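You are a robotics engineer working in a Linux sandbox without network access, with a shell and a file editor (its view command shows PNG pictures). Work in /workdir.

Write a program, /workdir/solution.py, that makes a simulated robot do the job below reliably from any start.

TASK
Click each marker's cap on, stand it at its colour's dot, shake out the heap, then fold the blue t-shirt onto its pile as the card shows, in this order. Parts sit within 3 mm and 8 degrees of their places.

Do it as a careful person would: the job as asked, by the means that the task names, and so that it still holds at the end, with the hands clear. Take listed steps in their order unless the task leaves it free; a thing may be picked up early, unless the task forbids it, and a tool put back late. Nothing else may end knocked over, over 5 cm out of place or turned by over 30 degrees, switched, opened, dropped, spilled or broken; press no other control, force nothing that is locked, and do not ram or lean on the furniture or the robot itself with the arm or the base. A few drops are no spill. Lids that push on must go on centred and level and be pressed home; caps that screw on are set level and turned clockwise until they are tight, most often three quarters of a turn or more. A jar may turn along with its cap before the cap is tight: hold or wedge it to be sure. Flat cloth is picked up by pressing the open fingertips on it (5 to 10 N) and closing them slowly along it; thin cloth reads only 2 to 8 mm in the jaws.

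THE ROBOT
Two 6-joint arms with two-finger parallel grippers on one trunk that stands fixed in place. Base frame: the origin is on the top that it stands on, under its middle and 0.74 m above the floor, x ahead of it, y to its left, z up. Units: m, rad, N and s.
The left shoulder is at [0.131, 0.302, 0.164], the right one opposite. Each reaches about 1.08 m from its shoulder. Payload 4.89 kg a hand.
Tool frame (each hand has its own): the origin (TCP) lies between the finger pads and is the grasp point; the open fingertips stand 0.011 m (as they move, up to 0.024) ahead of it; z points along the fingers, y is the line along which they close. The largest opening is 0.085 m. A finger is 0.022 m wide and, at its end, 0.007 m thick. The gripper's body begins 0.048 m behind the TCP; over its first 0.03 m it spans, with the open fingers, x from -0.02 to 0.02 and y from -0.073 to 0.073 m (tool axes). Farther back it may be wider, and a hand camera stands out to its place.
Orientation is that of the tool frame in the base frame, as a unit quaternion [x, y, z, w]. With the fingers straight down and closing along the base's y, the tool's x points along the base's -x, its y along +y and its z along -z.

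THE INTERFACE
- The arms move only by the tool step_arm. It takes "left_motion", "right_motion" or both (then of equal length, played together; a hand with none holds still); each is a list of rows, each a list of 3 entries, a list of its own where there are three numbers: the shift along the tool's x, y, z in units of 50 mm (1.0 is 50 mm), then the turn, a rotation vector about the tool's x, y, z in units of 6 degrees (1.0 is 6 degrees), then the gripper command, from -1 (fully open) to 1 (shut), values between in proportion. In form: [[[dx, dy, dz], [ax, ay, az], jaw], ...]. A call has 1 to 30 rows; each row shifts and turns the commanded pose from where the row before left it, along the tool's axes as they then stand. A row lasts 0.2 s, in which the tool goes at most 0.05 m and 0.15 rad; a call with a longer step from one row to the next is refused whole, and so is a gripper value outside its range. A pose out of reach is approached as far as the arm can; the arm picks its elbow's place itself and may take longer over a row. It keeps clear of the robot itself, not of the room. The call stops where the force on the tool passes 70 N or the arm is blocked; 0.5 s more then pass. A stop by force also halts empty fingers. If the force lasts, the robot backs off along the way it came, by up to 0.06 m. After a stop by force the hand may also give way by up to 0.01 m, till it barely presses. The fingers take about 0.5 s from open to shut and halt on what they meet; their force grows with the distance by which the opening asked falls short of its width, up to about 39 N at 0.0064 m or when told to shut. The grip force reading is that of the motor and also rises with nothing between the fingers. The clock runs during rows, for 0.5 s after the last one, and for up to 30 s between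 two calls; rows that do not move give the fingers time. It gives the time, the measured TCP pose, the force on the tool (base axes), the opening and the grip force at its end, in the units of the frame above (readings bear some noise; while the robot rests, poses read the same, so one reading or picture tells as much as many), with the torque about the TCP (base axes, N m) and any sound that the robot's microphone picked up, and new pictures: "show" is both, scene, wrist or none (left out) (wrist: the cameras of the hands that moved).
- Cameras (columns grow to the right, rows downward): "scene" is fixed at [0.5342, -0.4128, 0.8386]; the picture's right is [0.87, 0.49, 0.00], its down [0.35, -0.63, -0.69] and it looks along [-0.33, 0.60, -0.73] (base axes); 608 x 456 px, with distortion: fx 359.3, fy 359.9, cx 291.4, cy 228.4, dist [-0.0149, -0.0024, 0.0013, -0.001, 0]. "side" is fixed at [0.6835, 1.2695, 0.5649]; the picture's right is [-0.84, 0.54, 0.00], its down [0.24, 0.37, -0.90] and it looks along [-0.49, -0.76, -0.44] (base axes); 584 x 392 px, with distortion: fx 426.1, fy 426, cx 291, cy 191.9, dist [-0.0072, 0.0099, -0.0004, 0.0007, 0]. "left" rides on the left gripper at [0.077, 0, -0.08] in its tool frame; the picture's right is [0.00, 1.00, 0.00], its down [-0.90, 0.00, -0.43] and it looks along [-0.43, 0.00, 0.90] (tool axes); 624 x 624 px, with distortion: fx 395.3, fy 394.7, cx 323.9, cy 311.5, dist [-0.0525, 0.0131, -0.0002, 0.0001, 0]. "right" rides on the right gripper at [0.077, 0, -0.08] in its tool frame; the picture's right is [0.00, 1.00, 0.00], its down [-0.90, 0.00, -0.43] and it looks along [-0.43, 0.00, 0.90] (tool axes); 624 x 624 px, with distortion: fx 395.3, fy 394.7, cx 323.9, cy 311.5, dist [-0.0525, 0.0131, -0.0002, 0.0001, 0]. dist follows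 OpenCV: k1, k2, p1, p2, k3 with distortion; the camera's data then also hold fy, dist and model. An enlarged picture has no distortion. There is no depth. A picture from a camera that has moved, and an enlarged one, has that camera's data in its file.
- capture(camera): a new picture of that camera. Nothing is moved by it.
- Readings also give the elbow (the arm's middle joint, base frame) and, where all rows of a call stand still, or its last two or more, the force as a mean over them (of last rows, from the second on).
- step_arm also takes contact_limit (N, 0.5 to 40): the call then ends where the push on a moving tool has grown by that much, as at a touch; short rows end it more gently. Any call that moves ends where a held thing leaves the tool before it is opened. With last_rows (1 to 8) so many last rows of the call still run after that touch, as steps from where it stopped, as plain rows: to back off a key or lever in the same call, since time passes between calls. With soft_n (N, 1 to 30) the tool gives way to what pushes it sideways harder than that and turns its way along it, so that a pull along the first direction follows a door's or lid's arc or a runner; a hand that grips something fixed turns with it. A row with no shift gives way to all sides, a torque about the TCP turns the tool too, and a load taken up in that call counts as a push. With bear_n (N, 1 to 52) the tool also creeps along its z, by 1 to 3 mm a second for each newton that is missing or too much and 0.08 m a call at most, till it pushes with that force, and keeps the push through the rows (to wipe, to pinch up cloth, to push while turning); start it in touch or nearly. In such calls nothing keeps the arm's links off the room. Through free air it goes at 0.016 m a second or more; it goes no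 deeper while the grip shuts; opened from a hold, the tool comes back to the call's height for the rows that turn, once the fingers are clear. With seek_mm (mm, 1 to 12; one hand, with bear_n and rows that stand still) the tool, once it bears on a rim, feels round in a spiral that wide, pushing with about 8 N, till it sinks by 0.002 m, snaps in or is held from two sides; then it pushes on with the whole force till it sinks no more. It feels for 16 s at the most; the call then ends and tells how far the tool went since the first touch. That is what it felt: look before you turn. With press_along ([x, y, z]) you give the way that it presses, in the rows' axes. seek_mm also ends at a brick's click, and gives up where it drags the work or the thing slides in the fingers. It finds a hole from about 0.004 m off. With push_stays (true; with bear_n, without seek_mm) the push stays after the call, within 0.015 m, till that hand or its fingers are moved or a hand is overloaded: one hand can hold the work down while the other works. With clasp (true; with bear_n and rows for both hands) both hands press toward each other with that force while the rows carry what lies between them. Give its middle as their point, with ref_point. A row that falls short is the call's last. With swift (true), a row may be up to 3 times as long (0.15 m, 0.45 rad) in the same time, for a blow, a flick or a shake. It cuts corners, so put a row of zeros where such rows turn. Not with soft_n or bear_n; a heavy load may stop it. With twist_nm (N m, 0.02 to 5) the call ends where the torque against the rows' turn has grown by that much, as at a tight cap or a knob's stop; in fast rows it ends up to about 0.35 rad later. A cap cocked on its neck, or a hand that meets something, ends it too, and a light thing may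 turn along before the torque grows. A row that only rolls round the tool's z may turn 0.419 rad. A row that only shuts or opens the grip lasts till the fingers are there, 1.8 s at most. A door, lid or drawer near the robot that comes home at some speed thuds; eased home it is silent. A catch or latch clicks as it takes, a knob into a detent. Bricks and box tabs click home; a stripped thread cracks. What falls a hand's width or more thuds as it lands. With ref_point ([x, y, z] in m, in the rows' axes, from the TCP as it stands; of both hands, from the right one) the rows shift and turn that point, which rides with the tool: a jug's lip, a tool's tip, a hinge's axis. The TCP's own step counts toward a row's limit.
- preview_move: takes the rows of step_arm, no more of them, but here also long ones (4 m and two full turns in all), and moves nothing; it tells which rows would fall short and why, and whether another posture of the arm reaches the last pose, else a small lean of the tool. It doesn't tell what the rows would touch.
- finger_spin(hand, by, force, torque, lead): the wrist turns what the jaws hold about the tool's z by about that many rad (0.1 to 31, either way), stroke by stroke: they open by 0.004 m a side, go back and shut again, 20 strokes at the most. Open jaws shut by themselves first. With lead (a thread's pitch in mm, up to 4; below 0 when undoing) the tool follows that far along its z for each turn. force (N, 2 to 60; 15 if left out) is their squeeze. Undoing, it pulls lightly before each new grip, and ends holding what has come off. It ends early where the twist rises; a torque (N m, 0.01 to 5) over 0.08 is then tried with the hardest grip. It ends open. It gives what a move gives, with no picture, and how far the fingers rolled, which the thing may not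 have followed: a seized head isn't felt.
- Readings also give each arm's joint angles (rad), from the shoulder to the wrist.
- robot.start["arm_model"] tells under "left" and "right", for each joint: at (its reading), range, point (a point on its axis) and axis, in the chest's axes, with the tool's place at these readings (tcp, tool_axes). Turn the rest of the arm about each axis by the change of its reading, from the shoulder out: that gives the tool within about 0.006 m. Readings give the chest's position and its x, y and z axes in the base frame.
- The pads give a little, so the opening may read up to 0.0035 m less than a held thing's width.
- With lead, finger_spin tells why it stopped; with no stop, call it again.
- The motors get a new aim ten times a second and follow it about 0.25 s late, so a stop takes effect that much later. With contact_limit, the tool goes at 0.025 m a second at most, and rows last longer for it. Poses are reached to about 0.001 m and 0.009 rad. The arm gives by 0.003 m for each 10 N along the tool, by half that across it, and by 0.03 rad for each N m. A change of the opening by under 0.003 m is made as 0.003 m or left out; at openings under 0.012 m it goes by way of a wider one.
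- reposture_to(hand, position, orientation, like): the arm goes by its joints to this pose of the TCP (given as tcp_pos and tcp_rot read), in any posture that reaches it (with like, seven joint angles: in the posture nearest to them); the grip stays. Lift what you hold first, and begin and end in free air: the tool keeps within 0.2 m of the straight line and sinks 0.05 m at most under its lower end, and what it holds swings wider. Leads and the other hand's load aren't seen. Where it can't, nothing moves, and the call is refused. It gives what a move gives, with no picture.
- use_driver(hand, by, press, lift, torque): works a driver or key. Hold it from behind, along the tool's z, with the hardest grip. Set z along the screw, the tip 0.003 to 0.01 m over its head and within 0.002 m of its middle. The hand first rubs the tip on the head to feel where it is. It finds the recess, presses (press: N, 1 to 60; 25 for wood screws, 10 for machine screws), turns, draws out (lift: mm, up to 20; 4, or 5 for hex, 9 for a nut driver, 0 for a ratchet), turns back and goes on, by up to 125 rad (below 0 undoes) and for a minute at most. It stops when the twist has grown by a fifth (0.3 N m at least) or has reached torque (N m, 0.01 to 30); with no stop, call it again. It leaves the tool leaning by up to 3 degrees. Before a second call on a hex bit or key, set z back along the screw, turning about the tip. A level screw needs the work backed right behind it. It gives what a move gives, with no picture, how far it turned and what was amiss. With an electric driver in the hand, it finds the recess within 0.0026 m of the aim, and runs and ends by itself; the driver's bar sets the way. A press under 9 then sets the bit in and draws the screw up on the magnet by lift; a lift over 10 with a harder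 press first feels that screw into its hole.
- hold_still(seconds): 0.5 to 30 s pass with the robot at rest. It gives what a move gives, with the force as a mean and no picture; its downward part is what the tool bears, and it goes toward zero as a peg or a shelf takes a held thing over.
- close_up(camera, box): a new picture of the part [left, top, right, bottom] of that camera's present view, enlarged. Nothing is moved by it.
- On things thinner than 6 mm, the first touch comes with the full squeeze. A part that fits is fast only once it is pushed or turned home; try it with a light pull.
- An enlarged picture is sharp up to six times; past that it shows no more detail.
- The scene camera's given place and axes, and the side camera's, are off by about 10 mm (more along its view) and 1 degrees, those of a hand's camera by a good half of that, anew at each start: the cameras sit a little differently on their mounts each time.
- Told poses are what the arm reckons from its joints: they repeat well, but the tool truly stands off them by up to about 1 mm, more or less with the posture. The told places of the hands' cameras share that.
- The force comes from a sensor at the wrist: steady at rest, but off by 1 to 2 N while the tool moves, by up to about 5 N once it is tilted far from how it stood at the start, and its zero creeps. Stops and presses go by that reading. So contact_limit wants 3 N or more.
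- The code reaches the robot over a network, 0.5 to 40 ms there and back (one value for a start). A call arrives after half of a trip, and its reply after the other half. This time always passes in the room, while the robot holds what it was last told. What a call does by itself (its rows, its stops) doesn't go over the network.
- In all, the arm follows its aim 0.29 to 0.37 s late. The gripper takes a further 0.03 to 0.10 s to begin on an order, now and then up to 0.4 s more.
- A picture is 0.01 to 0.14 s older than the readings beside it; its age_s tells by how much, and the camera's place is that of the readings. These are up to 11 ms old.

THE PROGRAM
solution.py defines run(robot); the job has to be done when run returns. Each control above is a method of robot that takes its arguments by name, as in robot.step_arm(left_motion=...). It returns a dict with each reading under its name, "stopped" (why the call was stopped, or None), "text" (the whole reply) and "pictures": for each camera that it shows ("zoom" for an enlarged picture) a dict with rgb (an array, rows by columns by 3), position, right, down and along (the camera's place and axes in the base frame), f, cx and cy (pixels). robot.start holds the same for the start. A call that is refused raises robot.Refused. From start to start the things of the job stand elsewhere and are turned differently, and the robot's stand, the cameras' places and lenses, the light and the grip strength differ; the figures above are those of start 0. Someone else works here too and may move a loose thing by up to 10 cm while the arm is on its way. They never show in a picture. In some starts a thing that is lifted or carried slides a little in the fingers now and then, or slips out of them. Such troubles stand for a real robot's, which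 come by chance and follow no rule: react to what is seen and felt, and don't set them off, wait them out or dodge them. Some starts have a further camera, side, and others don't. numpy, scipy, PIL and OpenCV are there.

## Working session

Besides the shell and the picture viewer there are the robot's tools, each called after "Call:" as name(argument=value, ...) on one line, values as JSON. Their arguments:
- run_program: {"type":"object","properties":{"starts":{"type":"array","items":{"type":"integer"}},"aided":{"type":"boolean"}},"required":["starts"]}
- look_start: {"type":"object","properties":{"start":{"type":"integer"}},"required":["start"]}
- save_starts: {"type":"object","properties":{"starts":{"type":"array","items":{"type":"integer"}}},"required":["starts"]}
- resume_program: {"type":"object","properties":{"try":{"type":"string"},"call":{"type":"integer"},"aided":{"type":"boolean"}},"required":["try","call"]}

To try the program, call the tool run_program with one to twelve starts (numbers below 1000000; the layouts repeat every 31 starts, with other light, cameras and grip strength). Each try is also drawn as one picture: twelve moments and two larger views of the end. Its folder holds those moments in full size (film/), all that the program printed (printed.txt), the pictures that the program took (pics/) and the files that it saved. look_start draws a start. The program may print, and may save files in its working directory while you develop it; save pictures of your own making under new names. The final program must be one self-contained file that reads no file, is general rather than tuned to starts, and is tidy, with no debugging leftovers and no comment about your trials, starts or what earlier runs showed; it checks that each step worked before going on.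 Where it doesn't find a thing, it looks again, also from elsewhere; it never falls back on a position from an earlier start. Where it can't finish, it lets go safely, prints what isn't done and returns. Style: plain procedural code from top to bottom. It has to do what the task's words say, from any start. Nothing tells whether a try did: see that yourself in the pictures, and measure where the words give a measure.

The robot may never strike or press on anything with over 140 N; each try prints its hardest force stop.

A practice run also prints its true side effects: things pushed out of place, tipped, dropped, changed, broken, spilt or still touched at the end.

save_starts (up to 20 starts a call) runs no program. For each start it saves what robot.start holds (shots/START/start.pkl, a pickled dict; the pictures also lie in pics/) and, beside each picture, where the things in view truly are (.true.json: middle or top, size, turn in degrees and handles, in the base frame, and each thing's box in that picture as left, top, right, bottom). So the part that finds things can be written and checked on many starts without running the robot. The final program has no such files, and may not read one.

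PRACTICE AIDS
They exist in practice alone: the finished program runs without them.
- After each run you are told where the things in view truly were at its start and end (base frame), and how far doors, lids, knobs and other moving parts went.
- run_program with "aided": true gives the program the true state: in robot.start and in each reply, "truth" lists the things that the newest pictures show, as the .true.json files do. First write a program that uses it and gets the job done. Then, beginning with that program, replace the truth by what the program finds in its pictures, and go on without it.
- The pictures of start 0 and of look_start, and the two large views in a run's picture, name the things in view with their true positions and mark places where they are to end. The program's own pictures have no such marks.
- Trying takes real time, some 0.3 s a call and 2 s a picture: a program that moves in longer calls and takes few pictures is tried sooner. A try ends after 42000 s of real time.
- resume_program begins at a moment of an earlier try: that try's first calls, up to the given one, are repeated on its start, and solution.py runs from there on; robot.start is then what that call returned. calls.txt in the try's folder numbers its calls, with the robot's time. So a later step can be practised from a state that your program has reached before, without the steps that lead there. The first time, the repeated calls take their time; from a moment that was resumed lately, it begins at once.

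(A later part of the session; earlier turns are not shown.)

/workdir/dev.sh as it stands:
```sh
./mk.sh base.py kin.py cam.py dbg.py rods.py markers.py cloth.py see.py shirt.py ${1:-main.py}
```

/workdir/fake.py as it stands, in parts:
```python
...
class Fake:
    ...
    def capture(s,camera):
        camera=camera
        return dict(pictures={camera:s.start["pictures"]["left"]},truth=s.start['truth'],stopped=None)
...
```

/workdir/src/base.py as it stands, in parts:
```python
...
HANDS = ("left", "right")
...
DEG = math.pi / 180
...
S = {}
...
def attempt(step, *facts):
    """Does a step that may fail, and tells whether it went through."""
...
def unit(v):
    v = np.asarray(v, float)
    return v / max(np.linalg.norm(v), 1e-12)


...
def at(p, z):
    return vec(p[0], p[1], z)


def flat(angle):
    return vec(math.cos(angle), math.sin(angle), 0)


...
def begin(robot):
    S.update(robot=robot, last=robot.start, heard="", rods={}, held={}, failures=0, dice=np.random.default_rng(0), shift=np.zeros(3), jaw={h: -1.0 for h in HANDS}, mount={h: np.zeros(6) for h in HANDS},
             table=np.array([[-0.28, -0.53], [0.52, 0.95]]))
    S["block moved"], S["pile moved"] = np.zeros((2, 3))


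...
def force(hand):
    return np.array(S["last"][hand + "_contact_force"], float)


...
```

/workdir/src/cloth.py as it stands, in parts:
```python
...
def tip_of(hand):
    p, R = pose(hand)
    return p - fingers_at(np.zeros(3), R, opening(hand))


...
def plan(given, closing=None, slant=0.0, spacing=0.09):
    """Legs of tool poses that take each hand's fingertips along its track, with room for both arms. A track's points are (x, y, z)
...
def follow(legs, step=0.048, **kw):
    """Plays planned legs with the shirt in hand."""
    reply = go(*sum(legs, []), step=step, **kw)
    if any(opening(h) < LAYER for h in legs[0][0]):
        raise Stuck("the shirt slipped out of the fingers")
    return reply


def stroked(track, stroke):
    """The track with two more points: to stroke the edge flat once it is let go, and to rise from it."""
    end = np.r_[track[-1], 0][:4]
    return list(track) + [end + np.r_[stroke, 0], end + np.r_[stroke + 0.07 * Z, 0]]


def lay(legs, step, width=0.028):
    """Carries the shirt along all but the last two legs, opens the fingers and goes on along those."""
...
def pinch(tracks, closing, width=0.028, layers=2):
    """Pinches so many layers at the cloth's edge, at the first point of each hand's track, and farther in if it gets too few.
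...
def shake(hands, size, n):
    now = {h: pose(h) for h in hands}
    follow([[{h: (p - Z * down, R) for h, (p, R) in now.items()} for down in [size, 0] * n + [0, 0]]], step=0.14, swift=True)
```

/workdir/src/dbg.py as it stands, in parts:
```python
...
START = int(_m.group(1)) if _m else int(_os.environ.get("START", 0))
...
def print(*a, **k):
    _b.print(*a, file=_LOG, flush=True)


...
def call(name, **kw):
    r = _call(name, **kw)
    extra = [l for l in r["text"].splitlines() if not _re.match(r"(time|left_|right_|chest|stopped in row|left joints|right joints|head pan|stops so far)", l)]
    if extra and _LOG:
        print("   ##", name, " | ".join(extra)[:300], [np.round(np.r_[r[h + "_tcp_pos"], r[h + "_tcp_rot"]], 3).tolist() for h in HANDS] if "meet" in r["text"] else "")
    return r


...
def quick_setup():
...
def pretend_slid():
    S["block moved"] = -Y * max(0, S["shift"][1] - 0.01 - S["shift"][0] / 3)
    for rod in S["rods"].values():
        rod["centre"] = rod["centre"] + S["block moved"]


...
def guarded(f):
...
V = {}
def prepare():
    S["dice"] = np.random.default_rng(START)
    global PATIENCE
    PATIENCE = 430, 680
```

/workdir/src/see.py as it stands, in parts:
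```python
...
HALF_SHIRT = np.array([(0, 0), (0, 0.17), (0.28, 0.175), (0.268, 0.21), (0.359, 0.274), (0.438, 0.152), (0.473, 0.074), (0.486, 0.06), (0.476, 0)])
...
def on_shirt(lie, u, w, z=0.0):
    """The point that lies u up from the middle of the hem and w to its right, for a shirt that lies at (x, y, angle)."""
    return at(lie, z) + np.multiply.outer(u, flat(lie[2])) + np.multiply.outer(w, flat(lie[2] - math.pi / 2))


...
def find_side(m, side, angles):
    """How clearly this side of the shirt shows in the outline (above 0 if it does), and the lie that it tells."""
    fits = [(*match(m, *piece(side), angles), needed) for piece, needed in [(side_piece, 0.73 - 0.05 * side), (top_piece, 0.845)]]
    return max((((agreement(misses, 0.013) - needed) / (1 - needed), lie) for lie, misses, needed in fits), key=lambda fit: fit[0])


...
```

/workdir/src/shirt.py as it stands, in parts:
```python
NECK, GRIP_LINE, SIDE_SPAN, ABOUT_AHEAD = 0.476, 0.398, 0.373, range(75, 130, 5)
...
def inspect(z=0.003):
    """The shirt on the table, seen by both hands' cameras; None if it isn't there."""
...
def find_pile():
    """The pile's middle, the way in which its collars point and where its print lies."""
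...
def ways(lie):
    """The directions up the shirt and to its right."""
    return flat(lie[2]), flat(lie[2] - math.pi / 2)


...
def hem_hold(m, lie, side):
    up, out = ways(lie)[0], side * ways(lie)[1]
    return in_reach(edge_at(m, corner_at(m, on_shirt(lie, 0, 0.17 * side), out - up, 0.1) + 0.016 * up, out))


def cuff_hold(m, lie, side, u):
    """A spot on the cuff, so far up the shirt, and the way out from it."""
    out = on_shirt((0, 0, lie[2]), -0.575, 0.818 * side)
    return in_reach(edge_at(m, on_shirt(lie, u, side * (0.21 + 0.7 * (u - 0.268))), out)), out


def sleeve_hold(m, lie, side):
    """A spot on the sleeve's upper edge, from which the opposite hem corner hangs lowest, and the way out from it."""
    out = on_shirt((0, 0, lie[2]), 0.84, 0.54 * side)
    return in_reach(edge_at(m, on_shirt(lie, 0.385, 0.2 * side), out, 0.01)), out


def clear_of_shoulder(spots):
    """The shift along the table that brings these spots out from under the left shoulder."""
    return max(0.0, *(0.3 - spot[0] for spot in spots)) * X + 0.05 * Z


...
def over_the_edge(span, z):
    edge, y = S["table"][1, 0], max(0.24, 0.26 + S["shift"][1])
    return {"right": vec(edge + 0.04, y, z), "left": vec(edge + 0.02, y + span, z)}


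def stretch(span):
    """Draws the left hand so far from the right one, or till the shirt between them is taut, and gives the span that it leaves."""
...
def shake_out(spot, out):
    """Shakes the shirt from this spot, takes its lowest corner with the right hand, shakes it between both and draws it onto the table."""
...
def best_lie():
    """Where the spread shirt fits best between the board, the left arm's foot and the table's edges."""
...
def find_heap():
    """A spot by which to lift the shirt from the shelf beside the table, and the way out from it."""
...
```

```bash
cd /workdir && cat > src/b3.py <<'E'


def drawing_in(span, right_angle, left_angle):
    goal, tracks = best_lie(), {h: [] for h in HANDS}
    out, angle, front, end = ways(goal)[1], goal[2] / DEG, over_the_edge(0, 0.37)["right"] + 0.025 * Y + V["out"] * X, on_shirt(goal, 0.014, -0.16)
    for point, along, slope, down in [(front, 93, 90, 0), (at(front, 0.14), 95, 90, 0), (at(end + 0.33 * out + V["drift"] * Y, 0.10), angle, 60, 0),
                                      (at(end + 0.2 * out + 0.6 * V["drift"] * Y, 0.06), angle, 25, 0), (at(end + 0.06 * out, 0.035), angle, 8, 0.55), (at(end, 0.007), angle, 0, 1)]:
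        ahead = ((0.09 - V["lead"]) * down + V["lead"]) * (math.sin(slope * DEG) * Z - math.cos(slope * DEG) * out)
        tracks["right"].append(np.r_[point, along - right_angle])
        tracks["left"].append(np.r_[point + (span - max(0.012, span - 0.368) * down) * unit(0.35 * flat(along * DEG) + ahead), along - left_angle + 35 * down])
    return {h: stroked(track, -0.03 * out) for h, track in tracks.items()}


def hang(tag):
    call("hold_still", seconds=0.6)
    r = S["robot"].capture(camera="scene")
    t = [t for t in r.get("truth") or [] if t["name"] == "blue t-shirt"]
    o = tip_of("right")
    mm = lambda p: ((np.array(p) - o) * 1e3).round().astype(int)
    if t:
        t = t[0]
        print("hang", tag, "left", mm(tip_of("left")), "hem", *sorted(map(mm, t["own_corners"][:2]), key=lambda p: -p[2]), "cuff", *sorted(map(mm, t["own_corners"][2:]), key=lambda p: -p[2]), "neck", mm(t["neck"]), f"T {(force('right')[1] - force('left')[1]) / 2:.1f}")


def pose_at(span, lead):
    right = tip_of("right")
    follow(plan({"left": [right + span * unit(0.35 * flat(93 * DEG) + lead * Z)], "right": [right]}))


def spread(m, lie, side):
    (cuff, off_cuff), hem, armpit = cuff_hold(m, lie, side, 0.345), hem_hold(m, lie, side), on_shirt(lie, *HALF_SHIRT[2] * [1, side])
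    span, free = min(np.linalg.norm(hem - armpit) + np.linalg.norm(cuff - armpit), SIDE_SPAN), clear_of_shoulder([(hem + cuff) / 2])
    lead, V["lead"] = V["lead"], -0.02
    drawing = drawing_in(span, lie[2] / DEG, lie[2] / DEG - 35 * side)
    V["lead"] = lead
    tracks = {h: [spot, spot + free, at(spot + free + 0.03 * X, 0.22)] + drawing[h] for h, spot in [("right", hem), ("left", cuff)]}
    legs = pinch(tracks, {"right": side * ways(lie)[1], "left": off_cuff})
    follow(legs[:3])
    if V["probe"]:
        shake(HANDS, 0.09, 2)
        hang("a")
    new = stretch(V["span"])
    print("span", span, np.linalg.norm(tip_of("left") - tip_of("right")), force("left"), force("right"))
    if V["probe"]:
        shake(HANDS, 0.09, 2)
        hang("b")
    pose_at(new, V["high"])
    shake(HANDS, 0.09, 2)
    hang("c")
    legs = plan(drawing_in(new, 93, 93))
    follow(legs[:1])
    if V["probe"]:
        hang("d")
    follow(legs[1:2])
    hang("e")
    lay(legs[2:], 0.048)


ORDER = [132, 134, 133, 146, 135, 137, 85, 86, 102, 64, 83, 68]


def run(robot):
    begin(robot)
    prepare()
    def job():
        quick_setup()
        pretend_slid()
        find_pile()
        shake_out(*find_heap())
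        S["tag"] = "diag"
        n = ORDER.index(START) if START in ORDER else 0
        for k in range(3):
            m = inspect()
            clear, lie, side = max(((*find_side(m, side, ABOUT_AHEAD), side) for side in (1, -1)), key=lambda f: f[0] + 0.9 * f[2] * (f[0] > 0))
            if k == 2:
                shake_out(*sleeve_hold(m, lie, side))
                S["tag"] = "diag"
                m = inspect()
                clear, lie, side = *find_side(m, 1, ABOUT_AHEAD), 1
            V.update(dict(zip(("span", "high", "lead"), [(0.395, 0.10, 0.0), (0.395, 0.10, 0.035), (0.395, 0.035, 0.035)][(n + k) % 3])), drift=0.0, out=0.05, probe=k == 0)
            print("variant", V)
            S["tag"] = "flat"
            if not attempt(spread, m, lie, side):
                attempt(put_shirt_down)
                attempt(release, 0.04, HANDS)
        inspect()
    guarded(job)
E
./dev.sh b3.py && python dry2.py 132 137 64 2>&1 | tail -40
```

```text
!! start 132
!! heap pinch l[279.  -0.] cost 1
!! tail pinch r[236. -30.] cost 15
!! diag pinch r[84. 30.] l[229.  15.] cost 118
!! call 50 (8 rows) close {('right', 'gaps'): (0.004, 4)} {'left': [-0.03, 0.68, 0.1], 'right': [0.17, 0.35, 0.1]}
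!! flat pinch r[106.  30.] l[251.  15.] cost 120
!! call 68 (8 rows) close {('right', 'gaps'): (0.004, 4)} {'left': [-0.03, 0.68, 0.1], 'right': [0.17, 0.35, 0.1]}
!! flat pinch l[163.  -0.] cost 0
!! tail pinch r[236. -30.] cost 15
!! diag pinch r[84. 30.] l[229.  15.] cost 118
!! call 116 (8 rows) close {('right', 'gaps'): (0.004, 4)} {'left': [-0.03, 0.68, 0.1], 'right': [0.17, 0.35, 0.1]}
!! time 262.3
!! start 137
!! heap pinch l[286.  -0.] cost 1
!! tail pinch r[236. -15.] cost 1
!! diag pinch r[258.   0.] l[223.  -0.] cost 20
!! flat pinch r[280. -15.] l[245.  15.] cost 20
!! flat pinch l[157.   0.] cost 0
!! tail pinch r[236. -15.] cost 1
!! diag pinch r[258.   0.] l[223.   0.] cost 20
!! time 276.6
!! start 64
!! heap pinch l[286.   0.] cost 1
!! tail pinch r[236. -15.] cost 4
!! diag pinch r[81. 15.] l[226.  15.] cost 27
!! flat pinch r[106.  30.] l[251.  15.] cost 28
!! flat pinch l[163.  -0.] cost 1
!! tail pinch r[236. -15.] cost 4
!! diag pinch r[81. 15.] l[226.  15.] cost 27
!! time 240.8
```

Call:
run_program(starts=[132,134,133,146,135,137,85,86,102,64,83,68], aided=true)

```text
start 132: the program ran to its end; ended at 347 s after 155 calls; force stops 0; side effects: none; picture: runs/080_start132/film.png
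truly, at the start (base frame, m): red marker middle [0.34, -0.021, 0.017], turned 104.0 degrees; yellow marker middle [0.45, -0.021, 0.017], turned 104.0 degrees; green marker middle [0.285, -0.021, 0.017], turned 104.0 degrees; purple marker middle [0.395, -0.021, 0.017], turned 104.0 degrees; red marker cap middle [0.195, -0.006, 0.019], turned 179.0 degrees; yellow marker cap middle [0.107, 0.014, 0.019], turned -2.0 degrees; green marker cap middle [0.231, -0.048, 0.019], turned 180.0 degrees; purple marker cap middle [0.062, -0.045, 0.01], turned 178.0 degrees; blue t-shirt middle [-0.023, 1.049, -0.005], its own corners (two of the hem, then the upper outer ends) [[-0.032, 0.969, -0.038], [-0.046, 1.046, -0.039], [0.077, 1.06, -0.039], [-0.099, 0.993, -0.037]], the middle of its top edge [0.035, 1.139, -0.038], 17% lying open; folded blue t-shirt middle [0.35, 0.181, 0.04], turned 91.0 degrees; folded blue t-shirt middle [0.342, 0.176, 0.019], turned 89.0 degrees; class board middle [0.285, 0.098, 0.011], turned 90.0 degrees
truly, at the end (base frame, m): red marker middle [0.34, -0.021, 0.017], turned 104.0 degrees; yellow marker middle [0.45, -0.021, 0.017], turned 104.0 degrees; green marker middle [0.285, -0.021, 0.017], turned 104.0 degrees; purple marker middle [0.395, -0.021, 0.017], turned 104.0 degrees; red marker cap middle [0.195, -0.006, 0.019], turned 179.0 degrees; yellow marker cap middle [0.107, 0.014, 0.019], turned -2.0 degrees; green marker cap middle [0.231, -0.048, 0.019], turned 180.0 degrees; purple marker cap middle [0.062, -0.045, 0.01], turned 178.0 degrees; blue t-shirt middle [0.278, 0.639, 0.004], its own corners (two of the hem, then the upper outer ends) [[0.175, 0.366, 0.01], [0.502, 0.438, 0.008], [0.511, 0.821, 0.007], [-0.009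, 0.693, 0.002]], the middle of its top edge [0.258, 0.795, 0.002], 93% lying open; folded blue t-shirt middle [0.35, 0.181, 0.04], turned 91.0 degrees; folded blue t-shirt middle [0.342, 0.176, 0.019], turned 89.0 degrees; marker block middle [0.127, 0.208, 0.029], turned 90.0 degrees

start 134: the program ran to its end; ended at 369 s after 158 calls; force stops 0; side effects: class tee is still touched; picture: runs/080_start134/film.png
truly, at the start (base frame, m): red marker middle [0.34, -0.021, 0.017], turned 105.0 degrees; yellow marker middle [0.45, -0.021, 0.017], turned 105.0 degrees; green marker middle [0.285, -0.021, 0.017], turned 105.0 degrees; purple marker middle [0.395, -0.021, 0.017], turned 105.0 degrees; red marker cap middle [0.18, -0.014, 0.019], turned -38.0 degrees; yellow marker cap middle [0.118, 0.01, 0.019], turned 107.0 degrees; green marker cap middle [0.236, -0.082, 0.019], turned 177.0 degrees; purple marker cap middle [0.155, -0.065, 0.019], turned -113.0 degrees; blue t-shirt middle [-0.029, 1.059, -0.005], its own corners (two of the hem, then the upper outer ends) [[-0.031, 0.978, -0.038], [-0.052, 1.053, -0.039], [0.069, 1.077, -0.039], [-0.101, 0.996, -0.037]], the middle of its top edge [0.021, 1.152, -0.038], 17% lying open; folded blue t-shirt middle [0.35, 0.181, 0.04], turned 91.0 degrees; folded blue t-shirt middle [0.342, 0.176, 0.019], turned 89.0 degrees; class board middle [0.285, 0.098, 0.011], turned 90.0 degrees
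truly, at the end (base frame, m): red marker middle [0.34, -0.021, 0.017], turned 105.0 degrees; yellow marker middle [0.45, -0.021, 0.017], turned 105.0 degrees; green marker middle [0.285, -0.021, 0.017], turned 105.0 degrees; purple marker middle [0.395, -0.021, 0.017], turned 105.0 degrees; red marker cap middle [0.18, -0.014, 0.019], turned -38.0 degrees; yellow marker cap middle [0.118, 0.01, 0.019], turned 107.0 degrees; green marker cap middle [0.236, -0.082, 0.019], turned 177.0 degrees; purple marker cap middle [0.155, -0.065, 0.019], turned -113.0 degrees; blue t-shirt middle [0.267, 0.61, 0.004], its own corners (two of the hem, then the upper outer ends) [[0.132, 0.353, 0.02], [0.374, 0.511, 0.006], [0.535, 0.743, 0.006], [-0.001, 0.704, 0.008]], the middle of its top edge [0.261, 0.814, 0.002], 83% lying open; folded blue t-shirt middle [0.35, 0.181, 0.04], turned 91.0 degrees; folded blue t-shirt middle [0.342, 0.176, 0.019], turned 89.0 degrees; marker block middle [0.127, 0.208, 0.029], turned 90.0 degrees

start 133: the program ran to its end; ended at 365 s after 155 calls; force stops 0; side effects: none; picture: runs/080_start133/film.png
truly, at the start (base frame, m): red marker middle [0.34, -0.021, 0.017], turned 104.0 degrees; yellow marker middle [0.45, -0.021, 0.017], turned 104.0 degrees; green marker middle [0.285, -0.021, 0.017], turned 104.0 degrees; purple marker middle [0.395, -0.021, 0.017], turned 104.0 degrees; red marker cap middle [0.183, -0.016, 0.018], turned -169.0 degrees; yellow marker cap middle [0.026, 0.076, 0.01], turned -1.0 degrees; green marker cap middle [0.237, -0.048, 0.018], turned 147.0 degrees; purple marker cap middle [0.092, -0.055, 0.018], turned 51.0 degrees; blue t-shirt middle [-0.003, 1.051, -0.005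], its own corners (two of the hem, then the upper outer ends) [[-0.005, 0.971, -0.038], [-0.026, 1.046, -0.039], [0.095, 1.071, -0.039], [-0.074, 0.989, -0.037]], the middle of its top edge [0.046, 1.146, -0.038], 17% lying open; folded blue t-shirt middle [0.35, 0.181, 0.04], turned 91.0 degrees; class board middle [0.285, 0.098, 0.011], turned 90.0 degrees; folded blue t-shirt middle [0.342, 0.176, 0.019], turned 89.0 degrees
truly, at the end (base frame, m): red marker middle [0.34, -0.021, 0.017], turned 104.0 degrees; yellow marker middle [0.45, -0.021, 0.017], turned 104.0 degrees; green marker middle [0.285, -0.021, 0.017], turned 104.0 degrees; purple marker middle [0.395, -0.021, 0.017], turned 104.0 degrees; red marker cap middle [0.183, -0.016, 0.018], turned -169.0 degrees; yellow marker cap middle [0.026, 0.076, 0.01], turned -1.0 degrees; green marker cap middle [0.237, -0.048, 0.018], turned 147.0 degrees; purple marker cap middle [0.092, -0.055, 0.018], turned 51.0 degrees; blue t-shirt middle [0.271, 0.625, 0.004], its own corners (two of the hem, then the upper outer ends) [[0.178, 0.359, 0.015], [0.445, 0.402, 0.006], [0.519, 0.793, 0.005], [-0.005, 0.706, 0.002]], the middle of its top edge [0.267, 0.781, 0.002], 86% lying open; folded blue t-shirt middle [0.35, 0.181, 0.04], turned 91.0 degrees; folded blue t-shirt middle [0.342, 0.176, 0.019], turned 89.0 degrees; marker block middle [0.127, 0.208, 0.029], turned 90.0 degrees

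start 146: the program ran to its end; ended at 332 s after 158 calls; force stops 0; side effects: none; picture: runs/080_start146/film.png
truly, at the start (base frame, m): red marker middle [0.34, -0.021, 0.017], turned 105.0 degrees; yellow marker middle [0.45, -0.021, 0.017], turned 105.0 degrees; green marker middle [0.285, -0.021, 0.017], turned 105.0 degrees; purple marker middle [0.395, -0.021, 0.017], turned 105.0 degrees; red marker cap middle [0.25, 0.001, 0.019], turned 178.0 degrees; yellow marker cap middle [0.176, 0.099, 0.019], turned 95.0 degrees; green marker cap middle [0.21, -0.052, 0.03], turned -90.0 degrees; purple marker cap middle [0.112, -0.061, 0.019], turned 93.0 degrees; blue t-shirt middle [0.002, 1.05, -0.005], its own corners (two of the hem, then the upper outer ends) [[-0.014, 0.971, -0.038], [-0.021, 1.049, -0.039], [0.103, 1.051, -0.039], [-0.079, 1.001, -0.037]], the middle of its top edge [0.068, 1.134, -0.038], 17% lying open; folded blue t-shirt middle [0.35, 0.181, 0.04], turned 91.0 degrees; folded blue t-shirt middle [0.342, 0.176, 0.019], turned 89.0 degrees; class board middle [0.285, 0.098, 0.011], turned 90.0 degrees
truly, at the end (base frame, m): red marker middle [0.34, -0.021, 0.017], turned 105.0 degrees; yellow marker middle [0.45, -0.021, 0.017], turned 105.0 degrees; green marker middle [0.285, -0.021, 0.017], turned 105.0 degrees; purple marker middle [0.395, -0.021, 0.017], turned 105.0 degrees; red marker cap middle [0.25, 0.001, 0.019], turned 178.0 degrees; yellow marker cap middle [0.176, 0.099, 0.019], turned 95.0 degrees; green marker cap middle [0.21, -0.052, 0.03], turned -90.0 degrees; purple marker cap middle [0.112, -0.061, 0.019], turned 93.0 degrees; blue t-shirt middle [0.277, 0.63, 0.003], its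 own corners (two of the hem, then the upper outer ends) [[0.183, 0.35, 0.008], [0.482, 0.444, 0.002], [0.521, 0.789, 0.008], [-0.009, 0.699, 0.008]], the middle of its top edge [0.242, 0.83, 0.002], 94% lying open; folded blue t-shirt middle [0.35, 0.181, 0.04], turned 91.0 degrees; folded blue t-shirt middle [0.342, 0.176, 0.019], turned 89.0 degrees; marker block middle [0.127, 0.208, 0.029], turned 90.0 degrees

start 135: the program ran to its end; ended at 354 s after 157 calls; force stops 0; side effects: class tee is still touched; picture: runs/080_start135/film.png
truly, at the start (base frame, m): red marker middle [0.34, -0.021, 0.017], turned 105.0 degrees; yellow marker middle [0.45, -0.021, 0.017], turned 105.0 degrees; green marker middle [0.285, -0.021, 0.017], turned 105.0 degrees; purple marker middle [0.395, -0.021, 0.017], turned 105.0 degrees; red marker cap middle [0.16, 0.089, 0.019], turned 120.0 degrees; yellow marker cap middle [0.11, 0.078, 0.019], turned -112.0 degrees; green marker cap middle [0.247, -0.061, 0.019], turned 97.0 degrees; purple marker cap middle [0.09, -0.077, 0.019], turned 57.0 degrees; blue t-shirt middle [0.059, 1.055, -0.005], its own corners (two of the hem, then the upper outer ends) [[0.063, 0.974, -0.038], [0.037, 1.048, -0.039], [0.156, 1.081, -0.039], [-0.007, 0.987, -0.037]], the middle of its top edge [0.102, 1.152, -0.038], 17% lying open; folded blue t-shirt middle [0.35, 0.181, 0.04], turned 91.0 degrees; folded blue t-shirt middle [0.342, 0.176, 0.019], turned 89.0 degrees; class board middle [0.285, 0.098, 0.011], turned 90.0 degrees
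truly, at the end (base frame, m): red marker middle [0.34, -0.021, 0.017], turned 105.0 degrees; yellow marker middle [0.45, -0.021, 0.017], turned 105.0 degrees; green marker middle [0.285, -0.021, 0.017], turned 105.0 degrees; purple marker middle [0.395, -0.021, 0.017], turned 105.0 degrees; red marker cap middle [0.16, 0.089, 0.019], turned 120.0 degrees; yellow marker cap middle [0.11, 0.078, 0.019], turned -112.0 degrees; green marker cap middle [0.247, -0.061, 0.019], turned 97.0 degrees; purple marker cap middle [0.09, -0.077, 0.019], turned 57.0 degrees; blue t-shirt middle [0.285, 0.605, 0.004], its own corners (two of the hem, then the upper outer ends) [[0.182, 0.351, 0.007], [0.473, 0.389, 0.002], [0.543, 0.744, 0.001], [0.009, 0.694, 0.005]], the middle of its top edge [0.267, 0.812, 0.002], 93% lying open; folded blue t-shirt middle [0.35, 0.181, 0.04], turned 91.0 degrees; folded blue t-shirt middle [0.342, 0.176, 0.019], turned 89.0 degrees; marker block middle [0.127, 0.208, 0.029], turned 90.0 degrees

start 137: the program ran to its end; ended at 375 s after 161 calls; force stops 0; side effects: class tee is still touched; picture: runs/080_start137/film.png
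truly, at the start (base frame, m): red marker middle [0.34, -0.221, 0.017], turned 104.0 degrees; yellow marker middle [0.45, -0.221, 0.017], turned 104.0 degrees; green marker middle [0.285, -0.221, 0.017], turned 104.0 degrees; purple marker middle [0.395, -0.221, 0.017], turned 104.0 degrees; red marker cap middle [0.249, -0.187, 0.019], turned -38.0 degrees; yellow marker cap middle [0.175, -0.146, 0.019], turned 115.0 degrees; green marker cap middle [0.239, -0.286, 0.019], turned -7.0 degrees; purple marker cap middle [0.166, -0.249, 0.019], turned -95.0 degrees; blue t-shirt middle [0.022, 0.857, -0.005], its own corners (two of the hem, then the upper outer ends) [[0.016, 0.776, -0.038], [-0.001, 0.853, -0.039], [0.121, 0.872, -0.039], [-0.052, 0.798, -0.037]], the middle of its top edge [0.076, 0.948, -0.038], 17% lying open; folded blue t-shirt middle [0.35, -0.019, 0.04], turned 91.0 degrees; folded blue t-shirt middle [0.342, -0.024, 0.019], turned 89.0 degrees; class board middle [0.285, -0.102, 0.011], turned 90.0 degrees; marker block middle [0.127, 0.008, 0.029], turned 90.0 degrees
truly, at the end (base frame, m): red marker middle [0.34, -0.221, 0.017], turned 104.0 degrees; yellow marker middle [0.45, -0.221, 0.017], turned 104.0 degrees; green marker middle [0.285, -0.221, 0.017], turned 104.0 degrees; purple marker middle [0.395, -0.221, 0.017], turned 104.0 degrees; red marker cap middle [0.249, -0.187, 0.019], turned -38.0 degrees; yellow marker cap middle [0.175, -0.146, 0.019], turned 115.0 degrees; green marker cap middle [0.239, -0.286, 0.019], turned -7.0 degrees; purple marker cap middle [0.166, -0.249, 0.019], turned -95.0 degrees; blue t-shirt middle [0.298, 0.515, 0.003], its own corners (two of the hem, then the upper outer ends) [[0.183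, 0.24, 0.006], [0.507, 0.308, 0.006], [0.542, 0.669, -0.012], [0.016, 0.597, 0.007]], the middle of its top edge [0.266, 0.713, -0.015], 95% lying open; rag middle [0.099, 1.064, -0.015], its own corners [[0.035, 1.041, -0.032], [0.099, 0.982, -0.021], [0.046, 1.025, 0.019], [0.112, 1.176, -0.039]], 21% lying open; folded blue t-shirt middle [0.35, -0.019, 0.04], turned 91.0 degrees; folded blue t-shirt middle [0.342, -0.024, 0.019], turned 89.0 degrees

start 85: the program ran to its end; ended at 346 s after 157 calls; force stops 0; side effects: none; picture: runs/080_start85/film.png
truly, at the start (base frame, m): red marker middle [0.34, -0.021, 0.017], turned 105.0 degrees; yellow marker middle [0.45, -0.021, 0.017], turned 105.0 degrees; green marker middle [0.285, -0.021, 0.017], turned 105.0 degrees; purple marker middle [0.395, -0.021, 0.017], turned 105.0 degrees; red marker cap middle [0.206, -0.005, 0.019], turned -121.0 degrees; yellow marker cap middle [0.112, 0.04, 0.019], turned -88.0 degrees; green marker cap middle [0.139, -0.09, 0.019], turned 165.0 degrees; purple marker cap middle [0.093, -0.131, 0.009], turned -88.0 degrees; blue t-shirt middle [0.017, 1.054, -0.005], its own corners (two of the hem, then the upper outer ends) [[0.004, 0.974, -0.038], [-0.006, 1.052, -0.039], [0.117, 1.059, -0.039], [-0.062, 1.002, -0.037]], the middle of its top edge [0.079, 1.14, -0.038], 17% lying open; folded blue t-shirt middle [0.35, 0.181, 0.04], turned 91.0 degrees; folded blue t-shirt middle [0.342, 0.176, 0.019], turned 89.0 degrees; class board middle [0.285, 0.098, 0.011], turned 90.0 degrees
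truly, at the end (base frame, m): red marker middle [0.34, -0.021, 0.017], turned 105.0 degrees; yellow marker middle [0.45, -0.021, 0.017], turned 105.0 degrees; green marker middle [0.285, -0.021, 0.017], turned 105.0 degrees; purple marker middle [0.395, -0.021, 0.017], turned 105.0 degrees; red marker cap middle [0.206, -0.005, 0.019], turned -121.0 degrees; yellow marker cap middle [0.112, 0.04, 0.019], turned -88.0 degrees; green marker cap middle [0.139, -0.09, 0.019], turned 165.0 degrees; purple marker cap middle [0.093, -0.131, 0.009], turned -88.0 degrees; blue t-shirt middle [0.263, 0.605, 0.005], its own corners (two of the hem, then the upper outer ends) [[0.169, 0.352, 0.021], [0.413, 0.398, 0.01], [0.523, 0.745, 0.01], [-0.009, 0.691, 0.01]], the middle of its top edge [0.247, 0.812, 0.002], 85% lying open; folded blue t-shirt middle [0.35, 0.181, 0.04], turned 91.0 degrees; folded blue t-shirt middle [0.342, 0.176, 0.019], turned 89.0 degrees; marker block middle [0.127, 0.208, 0.029], turned 90.0 degrees

start 86: the program ran to its end; ended at 321 s after 151 calls; force stops 0; side effects: none; picture: runs/080_start86/film.png
truly, at the start (base frame, m): red marker middle [0.39, -0.071, 0.017], turned 105.0 degrees; yellow marker middle [0.5, -0.071, 0.017], turned 105.0 degrees; green marker middle [0.335, -0.071, 0.017], turned 105.0 degrees; purple marker middle [0.445, -0.071, 0.017], turned 105.0 degrees; red marker cap middle [0.279, -0.061, 0.019], turned -53.0 degrees; yellow marker cap middle [0.156, -0.058, 0.019], turned -27.0 degrees; green marker cap middle [0.274, -0.128, 0.019], turned 134.0 degrees; purple marker cap middle [0.215, -0.117, 0.019], turned -81.0 degrees; blue t-shirt middle [0.05, 0.997, -0.005],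 its own corners (two of the hem, then the upper outer ends) [[0.038, 0.917, -0.038], [0.027, 0.994, -0.039], [0.15, 1.004, -0.039], [-0.028, 0.943, -0.037]], the middle of its top edge [0.11, 1.084, -0.038], 17% lying open; folded blue t-shirt middle [0.4, 0.131, 0.04], turned 91.0 degrees; folded blue t-shirt middle [0.392, 0.126, 0.019], turned 89.0 degrees; class board middle [0.335, 0.048, 0.011], turned 90.0 degrees; marker block middle [0.177, 0.158, 0.029], turned 90.0 degrees
truly, at the end (base frame, m): red marker middle [0.39, -0.071, 0.017], turned 105.0 degrees; yellow marker middle [0.5, -0.071, 0.017], turned 105.0 degrees; green marker middle [0.335, -0.071, 0.017], turned 105.0 degrees; purple marker middle [0.445, -0.071, 0.017], turned 105.0 degrees; red marker cap middle [0.279, -0.061, 0.019], turned -53.0 degrees; yellow marker cap middle [0.156, -0.058, 0.019], turned -27.0 degrees; green marker cap middle [0.274, -0.128, 0.019], turned 134.0 degrees; purple marker cap middle [0.215, -0.117, 0.019], turned -81.0 degrees; blue t-shirt middle [0.329, 0.579, 0.004], its own corners (two of the hem, then the upper outer ends) [[0.238, 0.31, 0.01], [0.523, 0.361, 0.009], [0.573, 0.747, 0.008], [0.05, 0.647, 0.009]], the middle of its top edge [0.291, 0.788, 0.002], 93% lying open; folded blue t-shirt middle [0.4, 0.131, 0.04], turned 91.0 degrees; folded blue t-shirt middle [0.392, 0.126, 0.019], turned 89.0 degrees; marker block middle [0.177, 0.158, 0.029], turned 90.0 degrees

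start 102: the program ran to its end; ended at 351 s after 156 calls; force stops 0; side effects: none; picture: runs/080_start102/film.png
truly, at the start (base frame, m): red marker middle [0.34, -0.021, 0.017], turned 104.0 degrees; yellow marker middle [0.45, -0.021, 0.017], turned 104.0 degrees; green marker middle [0.285, -0.021, 0.017], turned 104.0 degrees; purple marker middle [0.395, -0.021, 0.017], turned 104.0 degrees; red marker cap middle [0.183, -0.016, 0.018], turned -169.0 degrees; yellow marker cap middle [0.026, 0.076, 0.01], turned -1.0 degrees; green marker cap middle [0.237, -0.048, 0.018], turned 147.0 degrees; purple marker cap middle [0.092, -0.055, 0.018], turned 51.0 degrees; blue t-shirt middle [-0.003, 1.051, -0.005], its own corners (two of the hem, then the upper outer ends) [[-0.005, 0.971, -0.038], [-0.026, 1.046, -0.039], [0.095, 1.071, -0.039], [-0.074, 0.989, -0.037]], the middle of its top edge [0.046, 1.146, -0.038], 17% lying open; folded blue t-shirt middle [0.35, 0.181, 0.04], turned 91.0 degrees; folded blue t-shirt middle [0.342, 0.176, 0.019], turned 89.0 degrees; class board middle [0.285, 0.098, 0.011], turned 90.0 degrees; marker block middle [0.127, 0.208, 0.029], turned 90.0 degrees
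truly, at the end (base frame, m): red marker middle [0.34, -0.021, 0.017], turned 104.0 degrees; yellow marker middle [0.45, -0.021, 0.017], turned 104.0 degrees; green marker middle [0.285, -0.021, 0.017], turned 104.0 degrees; purple marker middle [0.395, -0.021, 0.017], turned 104.0 degrees; red marker cap middle [0.183, -0.016, 0.018], turned -169.0 degrees; yellow marker cap middle [0.026, 0.076, 0.01], turned -1.0 degrees; green marker cap middle [0.237, -0.048, 0.018], turned 147.0 degrees; purple marker cap middle [0.092, -0.055, 0.018], turned 51.0 degrees; blue t-shirt middle [0.281, 0.615, 0.005], its own corners (two of the hem, then the upper outer ends) [[0.164, 0.369, 0.015], [0.442, 0.391, 0.013], [0.534, 0.773, 0.002], [0.015, 0.692, 0.001]], the middle of its top edge [0.278, 0.775, 0.002], 82% lying open; folded blue t-shirt middle [0.35, 0.181, 0.04], turned 91.0 degrees; folded blue t-shirt middle [0.342, 0.176, 0.019], turned 89.0 degrees; marker block middle [0.127, 0.208, 0.029], turned 90.0 degrees

start 64: the program ran to its end; ended at 347 s after 157 calls; force stops 0; side effects: none; picture: runs/080_start64/film.png
truly, at the start (base frame, m): red marker middle [0.39, -0.071, 0.017], turned 105.0 degrees; yellow marker middle [0.5, -0.071, 0.017], turned 105.0 degrees; green marker middle [0.335, -0.071, 0.017], turned 105.0 degrees; purple marker middle [0.445, -0.071, 0.017], turned 105.0 degrees; red marker cap middle [0.225, 0.04, 0.019], turned -49.0 degrees; yellow marker cap middle [0.143, 0.018, 0.019], turned 164.0 degrees; green marker cap middle [0.289, -0.096, 0.019], turned 139.0 degrees; purple marker cap middle [0.189, -0.084, 0.019], turned 59.0 degrees; blue t-shirt middle [0.11, 1.012, -0.005], its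 own corners (two of the hem, then the upper outer ends) [[0.101, 0.932, -0.038], [0.087, 1.009, -0.039], [0.21, 1.023, -0.039], [0.034, 0.956, -0.037]], the middle of its top edge [0.168, 1.102, -0.038], 17% lying open; folded blue t-shirt middle [0.4, 0.131, 0.04], turned 91.0 degrees; folded blue t-shirt middle [0.392, 0.126, 0.019], turned 89.0 degrees; class board middle [0.335, 0.048, 0.011], turned 90.0 degrees; marker block middle [0.177, 0.158, 0.029], turned 90.0 degrees
truly, at the end (base frame, m): red marker middle [0.39, -0.071, 0.017], turned 105.0 degrees; yellow marker middle [0.5, -0.071, 0.017], turned 105.0 degrees; green marker middle [0.335, -0.071, 0.017], turned 105.0 degrees; purple marker middle [0.445, -0.071, 0.017], turned 105.0 degrees; red marker cap middle [0.225, 0.04, 0.019], turned -49.0 degrees; yellow marker cap middle [0.143, 0.018, 0.019], turned 164.0 degrees; green marker cap middle [0.289, -0.096, 0.019], turned 139.0 degrees; purple marker cap middle [0.189, -0.084, 0.019], turned 59.0 degrees; blue t-shirt middle [0.326, 0.59, 0.004], its own corners (two of the hem, then the upper outer ends) [[0.238, 0.308, 0.01], [0.546, 0.414, 0.002], [0.56, 0.766, 0.002], [0.041, 0.647, 0.003]], the middle of its top edge [0.308, 0.742, 0.002], 90% lying open; folded blue t-shirt middle [0.4, 0.131, 0.04], turned 91.0 degrees; folded blue t-shirt middle [0.392, 0.126, 0.019], turned 89.0 degrees; marker block middle [0.177, 0.158, 0.029], turned 90.0 degrees

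start 83: the program ran to its end; ended at 371 s after 164 calls; force stops 0; side effects: none; picture: runs/080_start83/film.png
truly, at the start (base frame, m): red marker middle [0.34, -0.221, 0.017], turned 105.0 degrees; yellow marker middle [0.45, -0.221, 0.017], turned 105.0 degrees; green marker middle [0.285, -0.221, 0.017], turned 105.0 degrees; purple marker middle [0.395, -0.221, 0.017], turned 105.0 degrees; red marker cap middle [0.192, -0.212, 0.019], turned 143.0 degrees; yellow marker cap middle [0.101, -0.113, 0.019], turned 103.0 degrees; green marker cap middle [0.193, -0.274, 0.019], turned 59.0 degrees; purple marker cap middle [0.079, -0.29, 0.017], turned -152.0 degrees; blue t-shirt middle [0.068, 0.851, -0.005], its own corners (two of the hem, then the upper outer ends) [[0.064, 0.77, -0.038], [0.045, 0.846, -0.039], [0.166, 0.868, -0.039], [-0.005, 0.79, -0.037]], the middle of its top edge [0.119, 0.944, -0.038], 17% lying open; folded blue t-shirt middle [0.35, -0.019, 0.04], turned 91.0 degrees; folded blue t-shirt middle [0.342, -0.024, 0.019], turned 89.0 degrees; class board middle [0.285, -0.102, 0.011], turned 90.0 degrees; marker block middle [0.127, 0.008, 0.029], turned 90.0 degrees
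truly, at the end (base frame, m): red marker middle [0.34, -0.221, 0.017], turned 105.0 degrees; yellow marker middle [0.45, -0.221, 0.017], turned 105.0 degrees; green marker middle [0.285, -0.221, 0.017], turned 105.0 degrees; purple marker middle [0.395, -0.221, 0.017], turned 105.0 degrees; red marker cap middle [0.192, -0.212, 0.019], turned 143.0 degrees; yellow marker cap middle [0.101, -0.113, 0.019], turned 103.0 degrees; green marker cap middle [0.193, -0.274, 0.019], turned 59.0 degrees; purple marker cap middle [0.079, -0.29, 0.017], turned -152.0 degrees; blue t-shirt middle [0.317, 0.508, 0.002], its own corners (two of the hem, then the upper outer ends) [[0.182, 0.242, 0.007], [0.516, 0.281, 0.005], [0.544, 0.655, -0.044], [0.036, 0.599, 0.005]], the middle of its top edge [0.294, 0.715, -0.012], 96% lying open; rag middle [0.099, 1.064, -0.015], its own corners [[0.035, 1.041, -0.032], [0.099, 0.982, -0.021], [0.046, 1.025, 0.019], [0.112, 1.176, -0.039]], 21% lying open; folded blue t-shirt middle [0.35, -0.019, 0.04], turned 91.0 degrees

start 68: the program ran to its end; ended at 353 s after 160 calls; force stops 0; side effects: class tee is still touched; picture: runs/080_start68/film.png
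truly, at the start (base frame, m): red marker middle [0.34, -0.121, 0.017], turned 105.0 degrees; yellow marker middle [0.45, -0.121, 0.017], turned 105.0 degrees; green marker middle [0.285, -0.121, 0.017], turned 105.0 degrees; purple marker middle [0.395, -0.121, 0.017], turned 105.0 degrees; red marker cap middle [0.172, -0.115, 0.019], turned 69.0 degrees; yellow marker cap middle [0.103, -0.028, 0.019], turned -44.0 degrees; green marker cap middle [0.187, -0.184, 0.019], turned 46.0 degrees; purple marker cap middle [0.15, -0.177, 0.019], turned -161.0 degrees; blue t-shirt middle [0.004, 0.951, -0.005], its own corners (two of the hem, then the upper outer ends) [[0.007, 0.87, -0.038], [-0.018, 0.944, -0.039], [0.101, 0.976, -0.039], [-0.063, 0.884, -0.037]], the middle of its top edge [0.048, 1.048, -0.038], 18% lying open; folded blue t-shirt middle [0.35, 0.081, 0.04], turned 91.0 degrees; folded blue t-shirt middle [0.342, 0.076, 0.019], turned 89.0 degrees; class board middle [0.285, -0.002, 0.011], turned 90.0 degrees; marker block middle [0.127, 0.108, 0.029], turned 90.0 degrees
truly, at the end (base frame, m): red marker middle [0.34, -0.121, 0.017], turned 105.0 degrees; yellow marker middle [0.45, -0.121, 0.017], turned 105.0 degrees; green marker middle [0.285, -0.121, 0.017], turned 105.0 degrees; purple marker middle [0.395, -0.121, 0.017], turned 105.0 degrees; red marker cap middle [0.172, -0.115, 0.019], turned 69.0 degrees; yellow marker cap middle [0.103, -0.028, 0.019], turned -44.0 degrees; green marker cap middle [0.187, -0.184, 0.019], turned 46.0 degrees; purple marker cap middle [0.15, -0.177, 0.019], turned -161.0 degrees; blue t-shirt middle [0.283, 0.581, 0.004], its own corners (two of the hem, then the upper outer ends) [[0.173,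 0.303, 0.01], [0.491, 0.371, 0.003], [0.526, 0.745, 0.006], [0.004, 0.654, 0.008]], the middle of its top edge [0.263, 0.758, 0.002], 92% lying open; folded blue t-shirt middle [0.35, 0.081, 0.04], turned 91.0 degrees
```

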